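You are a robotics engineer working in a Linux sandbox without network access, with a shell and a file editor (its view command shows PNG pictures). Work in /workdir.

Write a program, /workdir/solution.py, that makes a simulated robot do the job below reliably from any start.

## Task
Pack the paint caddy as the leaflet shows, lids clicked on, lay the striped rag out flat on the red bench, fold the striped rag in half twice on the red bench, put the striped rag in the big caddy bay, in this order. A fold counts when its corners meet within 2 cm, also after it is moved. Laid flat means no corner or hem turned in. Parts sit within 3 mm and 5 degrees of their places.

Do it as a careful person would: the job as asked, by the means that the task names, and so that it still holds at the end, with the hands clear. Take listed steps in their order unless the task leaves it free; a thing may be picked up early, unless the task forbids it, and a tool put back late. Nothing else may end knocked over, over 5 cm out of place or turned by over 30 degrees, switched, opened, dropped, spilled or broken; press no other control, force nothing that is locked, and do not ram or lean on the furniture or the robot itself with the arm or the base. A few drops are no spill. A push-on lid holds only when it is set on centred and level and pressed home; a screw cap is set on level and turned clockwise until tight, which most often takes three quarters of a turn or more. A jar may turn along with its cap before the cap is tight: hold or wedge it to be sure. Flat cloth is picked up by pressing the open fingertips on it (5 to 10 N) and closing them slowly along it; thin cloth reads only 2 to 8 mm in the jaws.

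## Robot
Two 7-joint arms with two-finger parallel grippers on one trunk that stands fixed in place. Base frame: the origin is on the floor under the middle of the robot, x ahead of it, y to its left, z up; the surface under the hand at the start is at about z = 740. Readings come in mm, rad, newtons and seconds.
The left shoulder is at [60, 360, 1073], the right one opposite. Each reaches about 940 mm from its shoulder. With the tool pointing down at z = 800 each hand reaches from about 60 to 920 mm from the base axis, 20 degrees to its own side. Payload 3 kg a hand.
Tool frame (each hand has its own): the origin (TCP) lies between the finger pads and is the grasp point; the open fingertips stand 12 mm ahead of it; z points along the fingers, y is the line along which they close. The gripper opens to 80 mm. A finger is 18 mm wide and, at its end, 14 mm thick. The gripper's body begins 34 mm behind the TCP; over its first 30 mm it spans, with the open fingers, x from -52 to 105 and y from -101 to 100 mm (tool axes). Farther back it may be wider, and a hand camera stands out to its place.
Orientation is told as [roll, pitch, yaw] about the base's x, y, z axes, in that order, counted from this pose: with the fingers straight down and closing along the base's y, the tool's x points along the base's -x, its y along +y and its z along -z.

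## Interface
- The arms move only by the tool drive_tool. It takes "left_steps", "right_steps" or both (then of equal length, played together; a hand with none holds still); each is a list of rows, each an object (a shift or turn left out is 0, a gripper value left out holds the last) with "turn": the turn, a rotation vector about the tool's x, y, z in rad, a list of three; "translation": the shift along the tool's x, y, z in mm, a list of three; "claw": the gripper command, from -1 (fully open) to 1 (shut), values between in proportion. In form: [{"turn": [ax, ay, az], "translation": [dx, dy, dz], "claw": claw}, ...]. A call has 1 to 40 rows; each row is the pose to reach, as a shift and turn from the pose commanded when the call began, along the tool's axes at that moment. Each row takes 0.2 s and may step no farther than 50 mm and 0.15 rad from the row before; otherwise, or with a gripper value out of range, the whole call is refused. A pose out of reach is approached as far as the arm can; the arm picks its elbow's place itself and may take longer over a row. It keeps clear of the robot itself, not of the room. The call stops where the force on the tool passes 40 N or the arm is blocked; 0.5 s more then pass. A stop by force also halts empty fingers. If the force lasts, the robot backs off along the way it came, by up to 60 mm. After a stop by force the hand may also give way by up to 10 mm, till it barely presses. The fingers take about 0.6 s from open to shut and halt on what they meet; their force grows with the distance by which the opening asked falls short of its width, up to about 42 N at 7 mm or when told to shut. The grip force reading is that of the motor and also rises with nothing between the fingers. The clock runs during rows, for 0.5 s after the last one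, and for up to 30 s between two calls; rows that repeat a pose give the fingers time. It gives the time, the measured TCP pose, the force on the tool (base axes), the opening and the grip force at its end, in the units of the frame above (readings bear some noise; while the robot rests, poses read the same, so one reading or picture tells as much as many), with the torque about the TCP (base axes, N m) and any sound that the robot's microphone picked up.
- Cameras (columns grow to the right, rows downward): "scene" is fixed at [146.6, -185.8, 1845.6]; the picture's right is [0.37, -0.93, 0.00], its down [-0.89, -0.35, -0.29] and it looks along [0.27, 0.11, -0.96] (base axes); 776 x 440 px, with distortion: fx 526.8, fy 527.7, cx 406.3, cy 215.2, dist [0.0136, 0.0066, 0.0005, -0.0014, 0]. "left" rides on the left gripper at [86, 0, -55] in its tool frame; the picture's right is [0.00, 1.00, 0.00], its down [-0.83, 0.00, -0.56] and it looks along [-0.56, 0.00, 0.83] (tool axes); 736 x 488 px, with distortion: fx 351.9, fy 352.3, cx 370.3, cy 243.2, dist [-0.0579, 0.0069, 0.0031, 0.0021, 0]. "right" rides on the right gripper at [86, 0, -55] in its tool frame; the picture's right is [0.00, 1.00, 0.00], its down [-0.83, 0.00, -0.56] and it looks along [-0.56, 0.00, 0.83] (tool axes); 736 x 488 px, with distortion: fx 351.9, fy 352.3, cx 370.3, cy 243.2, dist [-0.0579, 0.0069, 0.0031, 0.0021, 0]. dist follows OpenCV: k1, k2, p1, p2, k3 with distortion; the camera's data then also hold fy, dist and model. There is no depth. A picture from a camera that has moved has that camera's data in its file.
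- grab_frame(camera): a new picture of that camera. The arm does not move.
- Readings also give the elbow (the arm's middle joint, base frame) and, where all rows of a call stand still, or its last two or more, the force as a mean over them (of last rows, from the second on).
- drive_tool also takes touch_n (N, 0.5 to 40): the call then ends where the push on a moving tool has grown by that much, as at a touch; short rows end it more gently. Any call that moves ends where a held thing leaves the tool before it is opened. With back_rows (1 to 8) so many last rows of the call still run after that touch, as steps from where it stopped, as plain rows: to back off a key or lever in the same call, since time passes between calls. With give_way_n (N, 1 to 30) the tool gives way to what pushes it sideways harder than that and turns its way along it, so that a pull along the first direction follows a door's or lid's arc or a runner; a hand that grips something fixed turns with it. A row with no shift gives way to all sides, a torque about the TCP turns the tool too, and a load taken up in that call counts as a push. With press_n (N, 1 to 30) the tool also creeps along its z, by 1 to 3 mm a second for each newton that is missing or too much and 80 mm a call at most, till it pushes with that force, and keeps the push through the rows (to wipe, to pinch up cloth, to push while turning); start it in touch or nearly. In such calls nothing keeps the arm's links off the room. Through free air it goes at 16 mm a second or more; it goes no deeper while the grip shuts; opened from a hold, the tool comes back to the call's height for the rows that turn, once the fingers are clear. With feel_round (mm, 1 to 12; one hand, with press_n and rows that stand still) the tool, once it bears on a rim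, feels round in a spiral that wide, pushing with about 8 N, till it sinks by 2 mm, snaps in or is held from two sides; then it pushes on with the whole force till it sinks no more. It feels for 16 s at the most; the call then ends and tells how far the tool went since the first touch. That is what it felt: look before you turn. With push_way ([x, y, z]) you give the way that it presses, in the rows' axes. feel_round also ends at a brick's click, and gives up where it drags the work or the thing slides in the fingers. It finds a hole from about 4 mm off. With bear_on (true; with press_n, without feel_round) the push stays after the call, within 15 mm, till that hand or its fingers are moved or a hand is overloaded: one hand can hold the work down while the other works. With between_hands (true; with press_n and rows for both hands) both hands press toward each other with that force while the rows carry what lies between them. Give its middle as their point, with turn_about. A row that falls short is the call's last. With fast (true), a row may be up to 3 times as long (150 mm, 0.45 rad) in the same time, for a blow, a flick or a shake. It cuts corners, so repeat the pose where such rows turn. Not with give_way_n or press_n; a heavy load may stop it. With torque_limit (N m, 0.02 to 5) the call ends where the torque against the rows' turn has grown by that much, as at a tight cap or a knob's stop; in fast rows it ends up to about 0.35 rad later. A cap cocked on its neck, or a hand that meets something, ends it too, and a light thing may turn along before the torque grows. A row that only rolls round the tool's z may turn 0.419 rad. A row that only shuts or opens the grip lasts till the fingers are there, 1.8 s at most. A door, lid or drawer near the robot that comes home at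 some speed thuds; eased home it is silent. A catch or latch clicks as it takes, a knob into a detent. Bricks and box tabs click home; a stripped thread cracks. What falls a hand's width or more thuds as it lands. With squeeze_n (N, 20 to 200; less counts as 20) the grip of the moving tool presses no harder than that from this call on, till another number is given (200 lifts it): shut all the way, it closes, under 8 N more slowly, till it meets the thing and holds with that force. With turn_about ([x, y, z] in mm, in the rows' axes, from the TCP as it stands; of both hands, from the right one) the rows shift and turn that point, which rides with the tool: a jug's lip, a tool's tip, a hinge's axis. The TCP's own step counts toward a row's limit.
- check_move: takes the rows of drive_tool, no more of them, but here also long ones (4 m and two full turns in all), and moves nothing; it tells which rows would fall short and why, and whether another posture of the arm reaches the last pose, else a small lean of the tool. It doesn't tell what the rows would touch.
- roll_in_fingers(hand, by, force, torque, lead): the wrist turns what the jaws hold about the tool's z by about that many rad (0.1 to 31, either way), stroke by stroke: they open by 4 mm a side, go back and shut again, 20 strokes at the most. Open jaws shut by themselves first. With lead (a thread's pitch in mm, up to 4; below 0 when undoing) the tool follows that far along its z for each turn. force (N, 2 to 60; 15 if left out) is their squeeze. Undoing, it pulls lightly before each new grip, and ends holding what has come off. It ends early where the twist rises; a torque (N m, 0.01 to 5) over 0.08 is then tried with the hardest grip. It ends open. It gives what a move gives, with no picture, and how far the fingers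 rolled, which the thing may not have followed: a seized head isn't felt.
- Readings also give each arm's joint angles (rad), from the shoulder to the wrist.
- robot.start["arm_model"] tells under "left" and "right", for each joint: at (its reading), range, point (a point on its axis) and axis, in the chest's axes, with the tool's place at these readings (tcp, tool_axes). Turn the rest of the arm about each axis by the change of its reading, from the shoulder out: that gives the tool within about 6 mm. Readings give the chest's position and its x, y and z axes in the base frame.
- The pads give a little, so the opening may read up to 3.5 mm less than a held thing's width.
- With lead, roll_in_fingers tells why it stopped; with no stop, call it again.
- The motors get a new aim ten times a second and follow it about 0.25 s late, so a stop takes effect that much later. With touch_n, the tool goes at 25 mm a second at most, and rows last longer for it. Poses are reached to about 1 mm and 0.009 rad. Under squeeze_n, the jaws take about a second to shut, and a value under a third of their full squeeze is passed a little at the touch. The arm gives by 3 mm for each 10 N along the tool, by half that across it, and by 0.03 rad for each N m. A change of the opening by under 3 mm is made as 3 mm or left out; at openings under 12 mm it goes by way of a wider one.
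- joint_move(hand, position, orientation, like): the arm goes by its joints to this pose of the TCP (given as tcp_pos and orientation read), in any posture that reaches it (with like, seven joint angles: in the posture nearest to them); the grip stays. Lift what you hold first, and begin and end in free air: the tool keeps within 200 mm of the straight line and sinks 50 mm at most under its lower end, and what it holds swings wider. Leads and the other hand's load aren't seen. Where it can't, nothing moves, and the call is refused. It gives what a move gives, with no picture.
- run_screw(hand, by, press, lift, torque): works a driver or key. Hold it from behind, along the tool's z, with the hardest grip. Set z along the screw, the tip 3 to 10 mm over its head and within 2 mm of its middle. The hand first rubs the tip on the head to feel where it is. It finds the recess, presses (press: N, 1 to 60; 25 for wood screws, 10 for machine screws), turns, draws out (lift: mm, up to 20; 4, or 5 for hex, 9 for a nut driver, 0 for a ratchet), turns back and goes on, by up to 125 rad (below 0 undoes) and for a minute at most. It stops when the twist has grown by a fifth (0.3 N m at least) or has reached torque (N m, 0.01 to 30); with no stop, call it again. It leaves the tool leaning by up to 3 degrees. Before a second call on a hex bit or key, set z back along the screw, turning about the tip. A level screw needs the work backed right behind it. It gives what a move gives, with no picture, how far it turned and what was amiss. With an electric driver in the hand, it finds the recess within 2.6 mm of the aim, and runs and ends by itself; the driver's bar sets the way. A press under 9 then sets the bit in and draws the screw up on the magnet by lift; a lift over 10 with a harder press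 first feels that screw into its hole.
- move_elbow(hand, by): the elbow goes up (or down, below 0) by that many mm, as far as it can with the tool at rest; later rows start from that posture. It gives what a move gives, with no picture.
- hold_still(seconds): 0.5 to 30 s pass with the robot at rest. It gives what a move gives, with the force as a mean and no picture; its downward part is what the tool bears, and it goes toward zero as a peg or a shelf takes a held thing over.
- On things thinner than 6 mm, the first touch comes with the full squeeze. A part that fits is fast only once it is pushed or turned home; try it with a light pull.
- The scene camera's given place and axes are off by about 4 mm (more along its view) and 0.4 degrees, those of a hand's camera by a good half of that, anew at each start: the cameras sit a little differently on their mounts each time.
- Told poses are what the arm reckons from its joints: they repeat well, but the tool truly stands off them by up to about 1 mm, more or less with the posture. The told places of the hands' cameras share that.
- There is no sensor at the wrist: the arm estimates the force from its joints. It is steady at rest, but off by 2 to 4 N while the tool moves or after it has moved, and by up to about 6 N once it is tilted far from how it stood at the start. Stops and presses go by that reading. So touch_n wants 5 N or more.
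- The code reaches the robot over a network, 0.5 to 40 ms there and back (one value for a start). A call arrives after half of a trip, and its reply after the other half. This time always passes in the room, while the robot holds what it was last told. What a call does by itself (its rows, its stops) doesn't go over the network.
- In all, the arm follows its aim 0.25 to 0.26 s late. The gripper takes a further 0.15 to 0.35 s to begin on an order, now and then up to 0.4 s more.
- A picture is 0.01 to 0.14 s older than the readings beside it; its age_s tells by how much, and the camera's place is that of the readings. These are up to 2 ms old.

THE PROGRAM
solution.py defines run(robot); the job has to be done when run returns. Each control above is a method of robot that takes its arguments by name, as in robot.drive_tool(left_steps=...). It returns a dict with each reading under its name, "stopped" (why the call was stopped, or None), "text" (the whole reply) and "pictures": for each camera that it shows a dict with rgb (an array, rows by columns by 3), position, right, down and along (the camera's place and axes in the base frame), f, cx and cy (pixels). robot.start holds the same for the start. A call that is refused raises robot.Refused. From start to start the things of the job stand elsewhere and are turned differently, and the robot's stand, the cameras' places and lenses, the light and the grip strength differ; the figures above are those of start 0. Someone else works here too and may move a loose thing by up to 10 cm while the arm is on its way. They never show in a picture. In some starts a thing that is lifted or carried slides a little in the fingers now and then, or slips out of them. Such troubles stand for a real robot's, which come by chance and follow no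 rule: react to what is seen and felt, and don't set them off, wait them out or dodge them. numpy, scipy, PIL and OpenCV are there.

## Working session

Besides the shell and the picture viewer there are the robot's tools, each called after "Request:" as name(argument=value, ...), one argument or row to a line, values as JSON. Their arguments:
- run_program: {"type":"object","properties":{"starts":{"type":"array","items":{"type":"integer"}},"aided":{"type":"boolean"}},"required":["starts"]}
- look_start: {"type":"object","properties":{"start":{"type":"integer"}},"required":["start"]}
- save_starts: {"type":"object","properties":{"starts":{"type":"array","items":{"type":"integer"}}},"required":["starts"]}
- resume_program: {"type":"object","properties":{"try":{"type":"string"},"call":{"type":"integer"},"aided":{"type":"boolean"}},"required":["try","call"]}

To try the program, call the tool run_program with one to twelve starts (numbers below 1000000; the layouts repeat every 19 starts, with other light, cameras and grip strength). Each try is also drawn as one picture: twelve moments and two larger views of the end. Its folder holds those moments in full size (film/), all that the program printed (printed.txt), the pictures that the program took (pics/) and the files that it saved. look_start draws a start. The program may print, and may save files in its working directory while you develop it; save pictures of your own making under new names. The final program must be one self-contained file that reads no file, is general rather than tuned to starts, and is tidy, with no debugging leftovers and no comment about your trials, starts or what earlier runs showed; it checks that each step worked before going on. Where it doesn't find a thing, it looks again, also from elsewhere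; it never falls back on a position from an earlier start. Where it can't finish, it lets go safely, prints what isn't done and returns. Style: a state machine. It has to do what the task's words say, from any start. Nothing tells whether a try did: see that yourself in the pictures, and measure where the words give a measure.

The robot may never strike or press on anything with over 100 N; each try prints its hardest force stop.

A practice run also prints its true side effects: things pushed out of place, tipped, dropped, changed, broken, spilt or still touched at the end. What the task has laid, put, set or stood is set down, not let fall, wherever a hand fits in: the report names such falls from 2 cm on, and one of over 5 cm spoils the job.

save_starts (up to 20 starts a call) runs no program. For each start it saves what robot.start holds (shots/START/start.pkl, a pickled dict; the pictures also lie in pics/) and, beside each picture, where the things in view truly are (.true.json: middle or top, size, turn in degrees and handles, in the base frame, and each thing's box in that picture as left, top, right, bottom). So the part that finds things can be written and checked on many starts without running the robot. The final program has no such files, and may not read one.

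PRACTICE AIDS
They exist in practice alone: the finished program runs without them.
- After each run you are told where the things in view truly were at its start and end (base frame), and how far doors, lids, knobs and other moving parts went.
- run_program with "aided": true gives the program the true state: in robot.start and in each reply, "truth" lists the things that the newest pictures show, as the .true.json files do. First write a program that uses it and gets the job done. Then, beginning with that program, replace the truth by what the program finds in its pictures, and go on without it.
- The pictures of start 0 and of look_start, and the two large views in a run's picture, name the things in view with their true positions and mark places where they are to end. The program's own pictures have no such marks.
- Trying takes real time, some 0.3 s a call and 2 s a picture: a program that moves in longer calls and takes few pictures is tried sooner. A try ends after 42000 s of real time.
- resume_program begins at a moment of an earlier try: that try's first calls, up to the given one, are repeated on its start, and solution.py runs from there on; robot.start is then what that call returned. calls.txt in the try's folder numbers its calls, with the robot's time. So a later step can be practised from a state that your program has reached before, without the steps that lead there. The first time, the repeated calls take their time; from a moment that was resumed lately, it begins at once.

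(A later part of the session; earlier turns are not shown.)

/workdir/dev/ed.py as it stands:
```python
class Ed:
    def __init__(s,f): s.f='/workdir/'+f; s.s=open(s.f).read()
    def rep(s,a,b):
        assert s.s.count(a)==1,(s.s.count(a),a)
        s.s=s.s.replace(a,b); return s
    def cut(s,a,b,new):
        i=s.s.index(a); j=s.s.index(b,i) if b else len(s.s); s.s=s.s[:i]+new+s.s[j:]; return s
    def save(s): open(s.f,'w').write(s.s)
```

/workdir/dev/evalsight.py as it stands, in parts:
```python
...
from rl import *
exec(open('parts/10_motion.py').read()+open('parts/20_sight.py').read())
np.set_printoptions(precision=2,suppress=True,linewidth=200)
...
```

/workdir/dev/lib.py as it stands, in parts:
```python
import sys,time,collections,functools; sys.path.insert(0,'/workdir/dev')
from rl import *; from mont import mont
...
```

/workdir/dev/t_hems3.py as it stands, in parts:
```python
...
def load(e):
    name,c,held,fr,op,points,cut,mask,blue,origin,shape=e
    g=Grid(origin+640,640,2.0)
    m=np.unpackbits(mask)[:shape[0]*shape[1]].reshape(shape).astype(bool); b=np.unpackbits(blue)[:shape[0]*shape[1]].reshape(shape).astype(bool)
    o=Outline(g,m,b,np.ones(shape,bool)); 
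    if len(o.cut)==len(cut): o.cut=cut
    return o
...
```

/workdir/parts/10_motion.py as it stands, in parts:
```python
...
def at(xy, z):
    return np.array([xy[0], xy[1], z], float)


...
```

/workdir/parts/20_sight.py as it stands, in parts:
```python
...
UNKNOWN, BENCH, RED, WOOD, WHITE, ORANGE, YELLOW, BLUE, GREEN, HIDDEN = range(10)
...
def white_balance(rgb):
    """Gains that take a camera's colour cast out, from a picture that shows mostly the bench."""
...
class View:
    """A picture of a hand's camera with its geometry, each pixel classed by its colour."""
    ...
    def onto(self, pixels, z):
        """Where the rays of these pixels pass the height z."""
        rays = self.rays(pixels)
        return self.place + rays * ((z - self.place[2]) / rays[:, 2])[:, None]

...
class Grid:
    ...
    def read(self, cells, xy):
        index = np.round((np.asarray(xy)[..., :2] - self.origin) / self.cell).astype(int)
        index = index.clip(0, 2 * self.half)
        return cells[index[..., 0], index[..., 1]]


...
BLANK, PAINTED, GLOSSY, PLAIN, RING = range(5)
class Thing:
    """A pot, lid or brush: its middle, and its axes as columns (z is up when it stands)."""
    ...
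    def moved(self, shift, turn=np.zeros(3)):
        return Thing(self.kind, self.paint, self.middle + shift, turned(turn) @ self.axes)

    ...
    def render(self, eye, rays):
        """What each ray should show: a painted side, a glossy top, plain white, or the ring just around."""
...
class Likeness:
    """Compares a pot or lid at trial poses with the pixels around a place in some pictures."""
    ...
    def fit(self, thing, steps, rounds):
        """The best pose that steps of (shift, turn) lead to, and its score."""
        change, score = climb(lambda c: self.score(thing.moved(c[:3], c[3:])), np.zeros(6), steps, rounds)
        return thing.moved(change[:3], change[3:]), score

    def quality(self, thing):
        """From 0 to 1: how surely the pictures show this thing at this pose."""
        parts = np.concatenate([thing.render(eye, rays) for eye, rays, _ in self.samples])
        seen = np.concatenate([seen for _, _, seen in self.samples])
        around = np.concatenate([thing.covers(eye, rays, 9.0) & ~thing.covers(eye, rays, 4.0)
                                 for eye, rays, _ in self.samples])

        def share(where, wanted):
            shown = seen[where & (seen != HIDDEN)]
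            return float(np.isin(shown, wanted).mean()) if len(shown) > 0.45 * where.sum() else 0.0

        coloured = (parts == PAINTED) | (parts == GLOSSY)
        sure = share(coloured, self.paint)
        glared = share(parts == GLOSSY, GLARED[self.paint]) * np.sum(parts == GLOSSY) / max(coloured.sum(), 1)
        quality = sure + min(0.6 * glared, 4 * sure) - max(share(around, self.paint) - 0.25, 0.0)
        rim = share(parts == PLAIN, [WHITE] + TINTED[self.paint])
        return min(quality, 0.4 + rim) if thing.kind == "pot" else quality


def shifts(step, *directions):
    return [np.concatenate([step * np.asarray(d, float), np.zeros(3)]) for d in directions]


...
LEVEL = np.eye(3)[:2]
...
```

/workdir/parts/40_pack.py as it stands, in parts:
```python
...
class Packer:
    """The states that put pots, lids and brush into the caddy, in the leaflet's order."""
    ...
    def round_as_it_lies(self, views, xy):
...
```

```bash
cd /workdir && cat > dev/s_time.py <<'EOF'
import glob, re, sys, collections
T = collections.Counter(); N = collections.Counter(); SB = collections.Counter()
code = dict(HANG_RAG='h', SPAN_RAG='s', SPREAD_RAG='P', SMOOTH_RAG='m', FOLD_ONCE='1', FOLD_TWICE='2', UNCURL_RAG='u', TURN_RAG='t', CHECK_BAY='B', CENTRE_RAG='c', DRAW_RAG='d', RECOVER='!')
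for d in sorted(glob.glob(f'/workdir/runs/{sys.argv[1]}_start*')):
    S = []
    for l in open(d + '/printed.txt'):
        m = re.match(r'\s*(\d+) s: (\w+)', l)
        if m: S.append((int(m[1]), m[2]))
        elif l.startswith('Setback') and any(s == 'READ_RAG' for _, s in S): SB[S[-1][1], re.sub(r'row \d+|at \d+ N', '', l.strip())[9:95]] += 1
    k = next((i for i, s in enumerate(S) if s[1] == 'READ_RAG'), None)
    if k is None: continue
    for (t, s), (t2, _) in zip(S[k:], S[k + 1:]): T[s] += t2 - t; N[s] += 1
    print(d[-3:], S[-1][0], ''.join(code.get(s, '') for _, s in S[k:]).replace('uh', 'u h').replace('Bh', 'B h').replace('1h', '1 h').replace('th', 't h'))
for s, t in T.most_common(): print(s, N[s], t, round(t / N[s], 1))
for k, n in SB.most_common(): print(n, k)
EOF
python3 dev/s_time.py 065; cat dev/e8.py | head -40; cat dev/v063.py
```

```text
256 604 hsPm12utB
257 2084 hsPPPPm12ut hsPm12u hsPmPm1 hhhhhsPm1 hhhhhsPm12utB
258 682 hsPm12utB
259 631 hsPm12utBcB
260 1601 hshs!hsPmPmPm1 hsPm12u hh!hshsPm12utB
261 1540 hh!hsPPm12u hsPPm12u hhsPmPm12utBcB
262 6551 h!hh!h!hsPPm12d2u hhshsP!Pm12d2u hsPm12u hhsPPm12utBcB hshshsPm12utB hh!h!hhhhshsP!PmPm12d2utB hhshsPm1 hhhhhh!hhhhhhhsPmP!PPhsPmPPm12u hsPPPPhshsPmPm12d2u hhsPP!PPhsPPPmPm12d2utB
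263 4101 h!hhsPPmPm12u hsPPmPm12utB hhhhsPm12ut hsPmPm12u hsPPPm12u hsPPPm12u hsPPmPm12u hsPm12u hsPm12u hsP!Pm12utBcB
265 8111 h!h!hhsP!Pm12utB hsPPmPm12u hsPPPm12u hhhhhhhs!PPmPm12utB hhhhshshhsPmPm12u hsPmPmPmPmh!PmPmPm1 h!hhsP!PmPm!hs!PPm!hsPmPmPm12u hsPPm12u hsPPhsP!mPm12utBcB h!hhhhhhhsPPPmPhsPmPm12utB h!hhhhhsPmPmPm12utBcB hsPmPm12utBcB
266 2419 h!hhs!P!hh!hhshhsPm12utBcB h!hhhsPPPm12u hsPm1 hsPPm12d2d2hsPm!12utB
267 1021 hsPPm12u hhhsPm12utB
SPREAD_RAG 135 5087 37.7
HANG_RAG 156 4978 31.9
READ_RAG 508 4590 9.0
FOLD_ONCE 53 2447 46.2
SMOOTH_RAG 86 2421 28.2
SPAN_RAG 73 1978 27.1
FOLD_TWICE 54 1903 35.2
STOW_RAG 44 943 21.4
UNCURL_RAG 46 821 17.8
CHECK_BAY 18 287 15.9
TURN_RAG 23 253 11.0
RECOVER 34 175 5.1
CENTRE_RAG 8 75 9.4
DRAW_RAG 7 64 9.1
9 ('HANG_RAG', 'the rag is not in the left hand')
8 ('SPREAD_RAG', 'a hand fell short of its aim')
5 ('HANG_RAG', 'the move was stopped (stopped in  (left hand): the held thing left the tool; the comma')
4 ('HANG_RAG', 'the move was stopped (stopped in  (left hand): the force on the tool passed its limit ')
2 ('READ_RAG', 'the move was stopped (stopped in  (left hand): the force on the tool passed its limit ')
1 ('SPAN_RAG', 'the move was stopped (stopped in  (right hand): the held thing left the tool; the comm')
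1 ('SPAN_RAG', 'a hand fell short of its aim')
1 ('READ_RAG', 'the rag is not in the right hand')
1 ('SPAN_RAG', 'the move was stopped (stopped in  (left hand): the held thing left the tool; the comma')
1 ('SPREAD_RAG', "the rag's edge does not come taut")
1 ('SMOOTH_RAG', 'the move was stopped (stopped in  (left hand): the force on the tool passed its limit ')
def observe(site, hand, target, yaw, dist=230, pitch=0.9):
    keep = site.busy; site.busy = list(HANDS)
    site.look_at(hand, target, dist, attitude(yaw, pitch)); site.busy = keep
def run(robot):
    site = dev_site(robot); f = Folder(site); arms = site.arms; f.spot = np.array([510., 200]); f.folds = 2; f.yaw = 0.0
    robot.drive_tool(left_steps=[{}], right_steps=[{}], squeeze_n=200)
    f.see("left", f.spot, 290); f.is_neat()
    hem = between(f.corners[0], f.corners[3]); half = norm(f.corners[0] - f.corners[3]) / 2
    T(site, 'before', hem, None)
    X0, W0, W1, INSET = 16, 36, 22, 16
    inward = heading(hem[2])
    poses = f.pinch_pose("left", placed(hem, (X0 + W0 / 2, half - INSET)), hem[2] - math.pi / 2, (0.1, 0.0, 0.2))
    poses = shifted(poses, np.zeros(3), 3 * UP)
    f.approach(poses, W0)
    f.follow([shifted(poses, np.zeros(3), 22 * UP)], opening=W0)
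    f.follow([poses], touch_n=10)
    arms.jaws(["left"], [W0] * 3, press_n=6)
    T(site, 'pressed', hem, 'left')
    gaps = [W0] * 3 + [*np.linspace(W0, W1, 4), W1, W1, W1]
    lag = [W0, *gaps[:-1]]
    arms.play({"left": [(arms.aim["left"][0] + at(inward, 0) * (W0 - l) / 2, poses["left"][1], g) for g, l in zip(gaps, lag)]}, press_n=6)
    T(site, 'closed', hem, 'left')
    arms.move("left", arms.aim["left"][0] + 50 * UP, speed=60)
    T(site, 'lifted', hem, 'left')
    place = at(placed(hem, (34, half - INSET)), PINCH_Z + 2); axes = poses["left"][1]
    arms.move("left", place + 45 * UP, opening=0)
    arms.move("left", place, speed=60)
    arms.jaws(["left"], [0] * 3, press_n=5)
    T(site, 'flattened', hem, 'left')
    arms.move("left", place + 60 * UP, speed=90)
    T(site, 'after', hem, 'left')
    f.see("left", f.spot, 290); f.is_neat()

CAP = 3000
_un = Folder.uncurl_rag
def _uncurl(self):
    fr = between(self.corners[0], self.corners[3])
    T(self.site, 'curled', fr, None); r = _un(self); T(self.site, 'uncurled', fr, 'left')
    return r
Folder.uncurl_rag = _uncurl
def bayframe(site): return subframe(site.caddy, 0, 0, -math.pi / 2)
_dab = Folder.dab
def _dab2(self, hand, place):
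    if hand == 'right': T(self.site, 'laid', bayframe(self.site), 'right')
    _dab(self, hand, place)
Folder.dab = _dab2
_tc = Folder.take_crease
def _take(self, frame, length):
    r = _tc(self, frame, length); T(self.site, f'taken {r[0]:.0f}/{r[1]:.0f}', bayframe(self.site), 'right')
    return r
Folder.take_crease = _take
_st = Folder.stow_rag
def _stow(self):
    site = self.site
    T(site, 'staged', bayframe(site), None)
    return _st(self)
Folder.stow_rag = _stow
_cb = Folder.check_bay
def _bay(self):
    r = _cb(self)
    if r is State.DONE:
        site = self.site
        T(site, 'bay', bayframe(site), None)
        c = np.array(site.robot.truth['striped rag']['own_corners'], float)[:, :2].mean(axis=0)
        for yaw, pitch, roll, d in [(0.0, 0.6, 0, 200), (0.8, -0.1, 0, 200)]:
            site.look_at('right', at(c, 750), d, attitude(yaw, pitch, roll)); print('CLOSE bay', site.robot.n)
        if _tm.time() - site.robot.t0 < CAP - 1000:
            print('RAG again'); self.folds = 0
            return _cb(self)
    return r
Folder.check_bay = _bay

_fo = Folder.fold_over
def _fold(self):
    if self.site.caddy[0] < 590: return self.begin_anew()
    return _fo(self)
Folder.fold_over = _fold
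```

```bash
cd /workdir && grep -n "POT_BAND\|^GLARED\|^TINTED\|^SIZES" parts/20_sight.py | head -5 && sed -n 1,60p dev/lib.py && cat > /tmp/p66.py <<'EOF'
import sys; sys.path.insert(0, '/workdir/dev')
from ed import Ed
e = Ed('parts/20_sight.py')
e.rep('''    def quality(self, thing):
''', '''    def mouth_end_on(self, pot):
        """The pot, turned end for end if paint shows in its base or its mouth is all white."""
        def paint_in_mouth(thing):
            seen = np.concatenate([seen[thing.render(eye, rays) == GLOSSY] for eye, rays, seen in self.samples])
            return np.sum(seen == self.paint) - 0.25 * np.sum(seen == WHITE)

        other = pot.moved(np.zeros(3), math.pi * pot.axes[:, 1])
        return other if paint_in_mouth(other) > paint_in_mouth(pot) + 25 else pot

    def quality(self, thing):
''')
e.save()
EOF
cp parts/20_sight.py dev/20_sight_065.py.txt; cp parts/40_pack.py dev/40_pack_065.py.txt; cp parts/50_rag.py dev/50_rag_065.py.txt; python3 /tmp/p66.py && cat > dev/t_pot.py <<'EOF'
import json, glob, cv2, numpy as np, math
exec(''.join(open(f).read() for f in sorted(glob.glob('/workdir/parts/*.py'))))
D = '/workdir/runs/065_start264/pics/'
gains = white_balance(cv2.imread(D + '003_right.png')[..., ::-1])
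def V(n):
    p = json.load(open(D + f'{n}_right.json')); p['rgb'] = cv2.imread(D + f'{n}_right.png')[..., ::-1]
    return View(p, 80, np.zeros(6), gains)
class S:
    def ground(s, xy): return 740.
pk = Packer.__new__(Packer); pk.site = S(); pk.name = ('pot', 'orange')
def score(lk, t):
    seen = np.concatenate([seen[t.render(eye, rays) == GLOSSY] for eye, rays, seen in lk.samples]); return len(seen), int((seen == lk.paint).sum()), int((seen == WHITE).sum())
def show(tag, lk, t):
    o = t.moved(np.zeros(3), math.pi * t.axes[:, 1])
    print(tag, t.middle.round(), t.axes[:, 2].round(2), score(lk, t), score(lk, o), 'flip' if lk.mouth_end_on(t) is not t else 'keep', round(lk.quality(t), 2), round(lk.quality(o), 2), lk.score(t), lk.score(o))
vs = [V(n) for n in (129, 131, 133)]
xy = vs[0].onto([[736 - (921 - 736) * 2, 488 - (362 - 244) * 2]], 766)[0][:2]
t = pk.round_as_it_lies(vs, xy); show('search', Likeness(vs, t, 56, 1.2), t)
lk = Likeness([V(136)], t, 62, 1.6); s, _ = lk.fit(t, shifts(4, *LEVEL), 2); show(136, lk, s)
v = V(161); xy = v.onto([[736 - (1281 - 1104) * 2, 488 - (818 - 732) * 2]], 802)[0]
t = Thing('pot', 'orange', at(xy, 771)); lk = Likeness([v], t, 62, 1.6); s, _ = lk.fit(t, shifts(4, *LEVEL), 2); show(161, lk, s)
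EOF
python3 dev/t_pot.py
```

```text
346:SIZES = {"pot": (26.0, 62.0), "lid": (29.0, 15.0)}
347:POT_BAND = (-19.0, 16.5)
348:GLARED = {GREEN: [WHITE], BLUE: [WHITE], YELLOW: [WHITE, WOOD], ORANGE: [WHITE, UNKNOWN]}
349:TINTED = {GREEN: [], BLUE: [], YELLOW: [WOOD, UNKNOWN], ORANGE: [WOOD, UNKNOWN]}
404:        parts[body & (enter > POT_BAND[1])] = PLAIN
import sys,time,collections,functools; sys.path.insert(0,'/workdir/dev')
from rl import *; from mont import mont
for _f in sorted(glob.glob('/workdir/parts/*.py')): exec(compile(open(_f).read(),_f,'exec'))
np.set_printoptions(precision=2,suppress=True,linewidth=200)
PAL=np.array([(0,0,0),(90,90,150),(0,0,255),(120,170,200),(255,255,255),(0,128,255),(0,255,255),(255,80,0),(0,200,0),(90,90,90)],np.uint8)
@functools.cache
def gains_of(d,c):
    f=sorted(p for p in glob.glob(f'{d}/*_{c}.png') if not os.path.basename(p).startswith('000'))[0]
    return white_balance(cv2.imread(f)[:,:,::-1])
def V(l,m=np.zeros(6)):
    c=l['kw']['camera']; pic=getpic(l)
    v=View(pic,l[c+'_gripper_width'],m[c] if isinstance(m,dict) else m,gains_of(os.path.dirname(l['png']),c)); v.rgb=pic['rgb']; return v
def both(v): return [v.rgb[::-1,::-1,::-1],PAL[v.classes][::-1,::-1]]
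class Fake: pass
def fake_site(l):
    r=Fake(); r.start=l; return Workplace(r)
search [518. -81. 764.] [-0.12  0.99  0.  ] (193, 186, 0) (75, 0, 75) keep 0.97 0.9 5127.4 3750.0
136 [520. -87. 764.] [-0.12  0.99  0.  ] (113, 88, 18) (0, 0, 0) keep 0.98 0.91 1105.8 597.5
161 [ 547. -567.  771.] [0. 0. 1.] (539, 0, 539) (0, 0, 0) flip 0.72 0.8 580.1 192.0
```

```bash
cd /workdir && cat >> dev/t_pot.py <<'EOF'
for d in [(15, 0), (-15, 0), (0, 18), (0, -18), (25, 20), (-25, -20), (-20, 25), (20, -25)]:
    t = pk.round_as_it_lies(vs, np.array([518., -81]) + d)
    if t: show(d, Likeness(vs, t, 56, 1.2), t)
    else: print(d, None)
EOF
python3 dev/t_pot.py; grep -n "mouth_end_on" parts/*.py
```

```text
search [518. -81. 764.] [-0.12  0.99  0.  ] (193, 186, 0) (75, 0, 75) keep 0.97 0.9 5127.4 3750.0
136 [520. -87. 764.] [-0.12  0.99  0.  ] (113, 88, 18) (0, 0, 0) keep 0.98 0.91 1105.8 597.5
161 [ 547. -567.  771.] [0. 0. 1.] (539, 0, 539) (0, 0, 0) flip 0.72 0.8 580.1 192.0
(15, 0) [518. -81. 765.] [-0.12  0.99  0.  ] (198, 175, 2) (73, 0, 73) keep 0.98 0.91 5269.6 3956.7
(-15, 0) [518. -81. 764.] [-0.11  0.99  0.  ] (196, 180, 1) (70, 0, 70) keep 0.98 0.91 5244.8 3941.0
(0, 18) [518. -81. 765.] [-0.1   0.99  0.  ] (196, 175, 6) (67, 0, 67) keep 0.98 0.91 5255.8 3931.8
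(0, -18) [518. -84. 765.] [ 0.11 -0.99  0.  ] (59, 0, 59) (213, 101, 86) flip 0.98 0.92 4994.1 4324.1
(25, 20) [518. -83. 766.] [ 0.14 -0.99  0.  ] (78, 0, 78) (211, 126, 58) flip 0.96 0.96 4657.7 4803.3
(-25, -20) [518. -82. 766.] [-0.12  0.99  0.  ] (207, 132, 44) (68, 0, 68) keep 0.97 0.94 5060.3 4476.2
(-20, 25) [518. -80. 764.] [-0.14  0.99  0.  ] (195, 189, 0) (84, 0, 84) keep 0.96 0.89 4963.8 3602.1
(20, -25) [518. -82. 766.] [-0.12  0.99  0.  ] (206, 141, 36) (67, 0, 67) keep 0.98 0.93 5155.8 4318.8
parts/20_sight.py:492:    def mouth_end_on(self, pot):
```

```bash
cd /workdir; ls; ls parts dev; wc -l parts/*.py solution.py
```

```text
data
dev
parts
pics
runs
shots
solution.py
start0
view
dev:
20_sight_065.py.txt
40_pack_065.py.txt
45_cloth_031.py.txt
45_cloth_041.py.txt
45_cloth_059.py.txt
45_cloth_061.py.txt
50_rag_023.py.txt
50_rag_026.py.txt
50_rag_031.py.txt
50_rag_032.py.txt
50_rag_033.py.txt
50_rag_034.py.txt
50_rag_041.py.txt
50_rag_042.py.txt
50_rag_059.py.txt
50_rag_061.py.txt
50_rag_062.py.txt
50_rag_063.py.txt
50_rag_065.py.txt
50_rag_tandem.py.txt
90_main_063.py.txt
base0.py
build.sh
cam.py
colstat.py
ctx.py
cu.py
d_feat.py
d_fold2.py
d_hems.py
e1.py
e10.py
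e11.py
e12.py
e2.py
e20.py
e3.py
e4.py
e4_016.py
e4_021.py
e5.py
e6.py
e7.py
e8.py
e9.py
ed.py
evalsight.py
fz.py
g_fit.py
g_fit2.py
g_fit3.py
last.sh
lg.sh
lib.py
mksite.py
mont.py
pm.sh
rl.py
rs.sh
rx.py
s_2.py
s_b.py
s_corner.py
s_corner2.py
s_drag.py
s_drag2.py
s_drag3.py
s_drag4.py
s_end.py
s_f1.py
s_f1b.py
s_f1c.py
s_face.py
s_flip.py
s_fold.py
s_grip.py
s_grip2.py
s_land.py
s_o.py
s_pre.py
s_q.py
s_share.py
s_sm.py
s_spread.py
s_st.py
s_stop.py
s_stop2.py
s_stop3.py
s_stow.py
s_stow2.py
s_time.py
s_turn.py
s_unc.py
s_w.py
s_wing.py
sh.sh
site.py.txt
solution_063.py.txt
solution_065.py.txt
spy.py
summ.py
t2.py
t_a.py
t_bend.py
t_cal.py
t_confirm.py
t_dry.py
t_edge.py
t_f2.py
t_feas.py
t_gate.py
t_heap.py
t_hem.py
t_hems2.py
t_hems3.py
t_hold.py
t_l8.py
t_leaf.py
t_mount.py
t_pot.py
t_rag.py
t_rag2.py
t_sc.py
t_sc2.py
t_slide.py
t_survey.py
t_z.py
tail.py
v024.py
v031.py
v033.py
v034.py
v041.py
v042.py
v059.py
v061.py
v062.py
v063.py
v_bay.py
v_c2.py
v_cu.py
v_end.py
v_f1.py
v_f2.py
v_f2c.py
v_fail.py
v_fail2.py
v_flat.py
v_gs.py
v_hem.py
v_hems.py
v_iron.py
v_span.py
v_spread.py
v_st.py
v_stow.py
x7.py
x9.py

parts:
10_motion.py
20_sight.py
30_cell.py
40_pack.py
45_cloth.py
50_rag.py
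90_main.py
   235 parts/10_motion.py
   540 parts/20_sight.py
   285 parts/30_cell.py
   602 parts/40_pack.py
   174 parts/45_cloth.py
   729 parts/50_rag.py
    57 parts/90_main.py
  2613 solution.py
  5235 total
```

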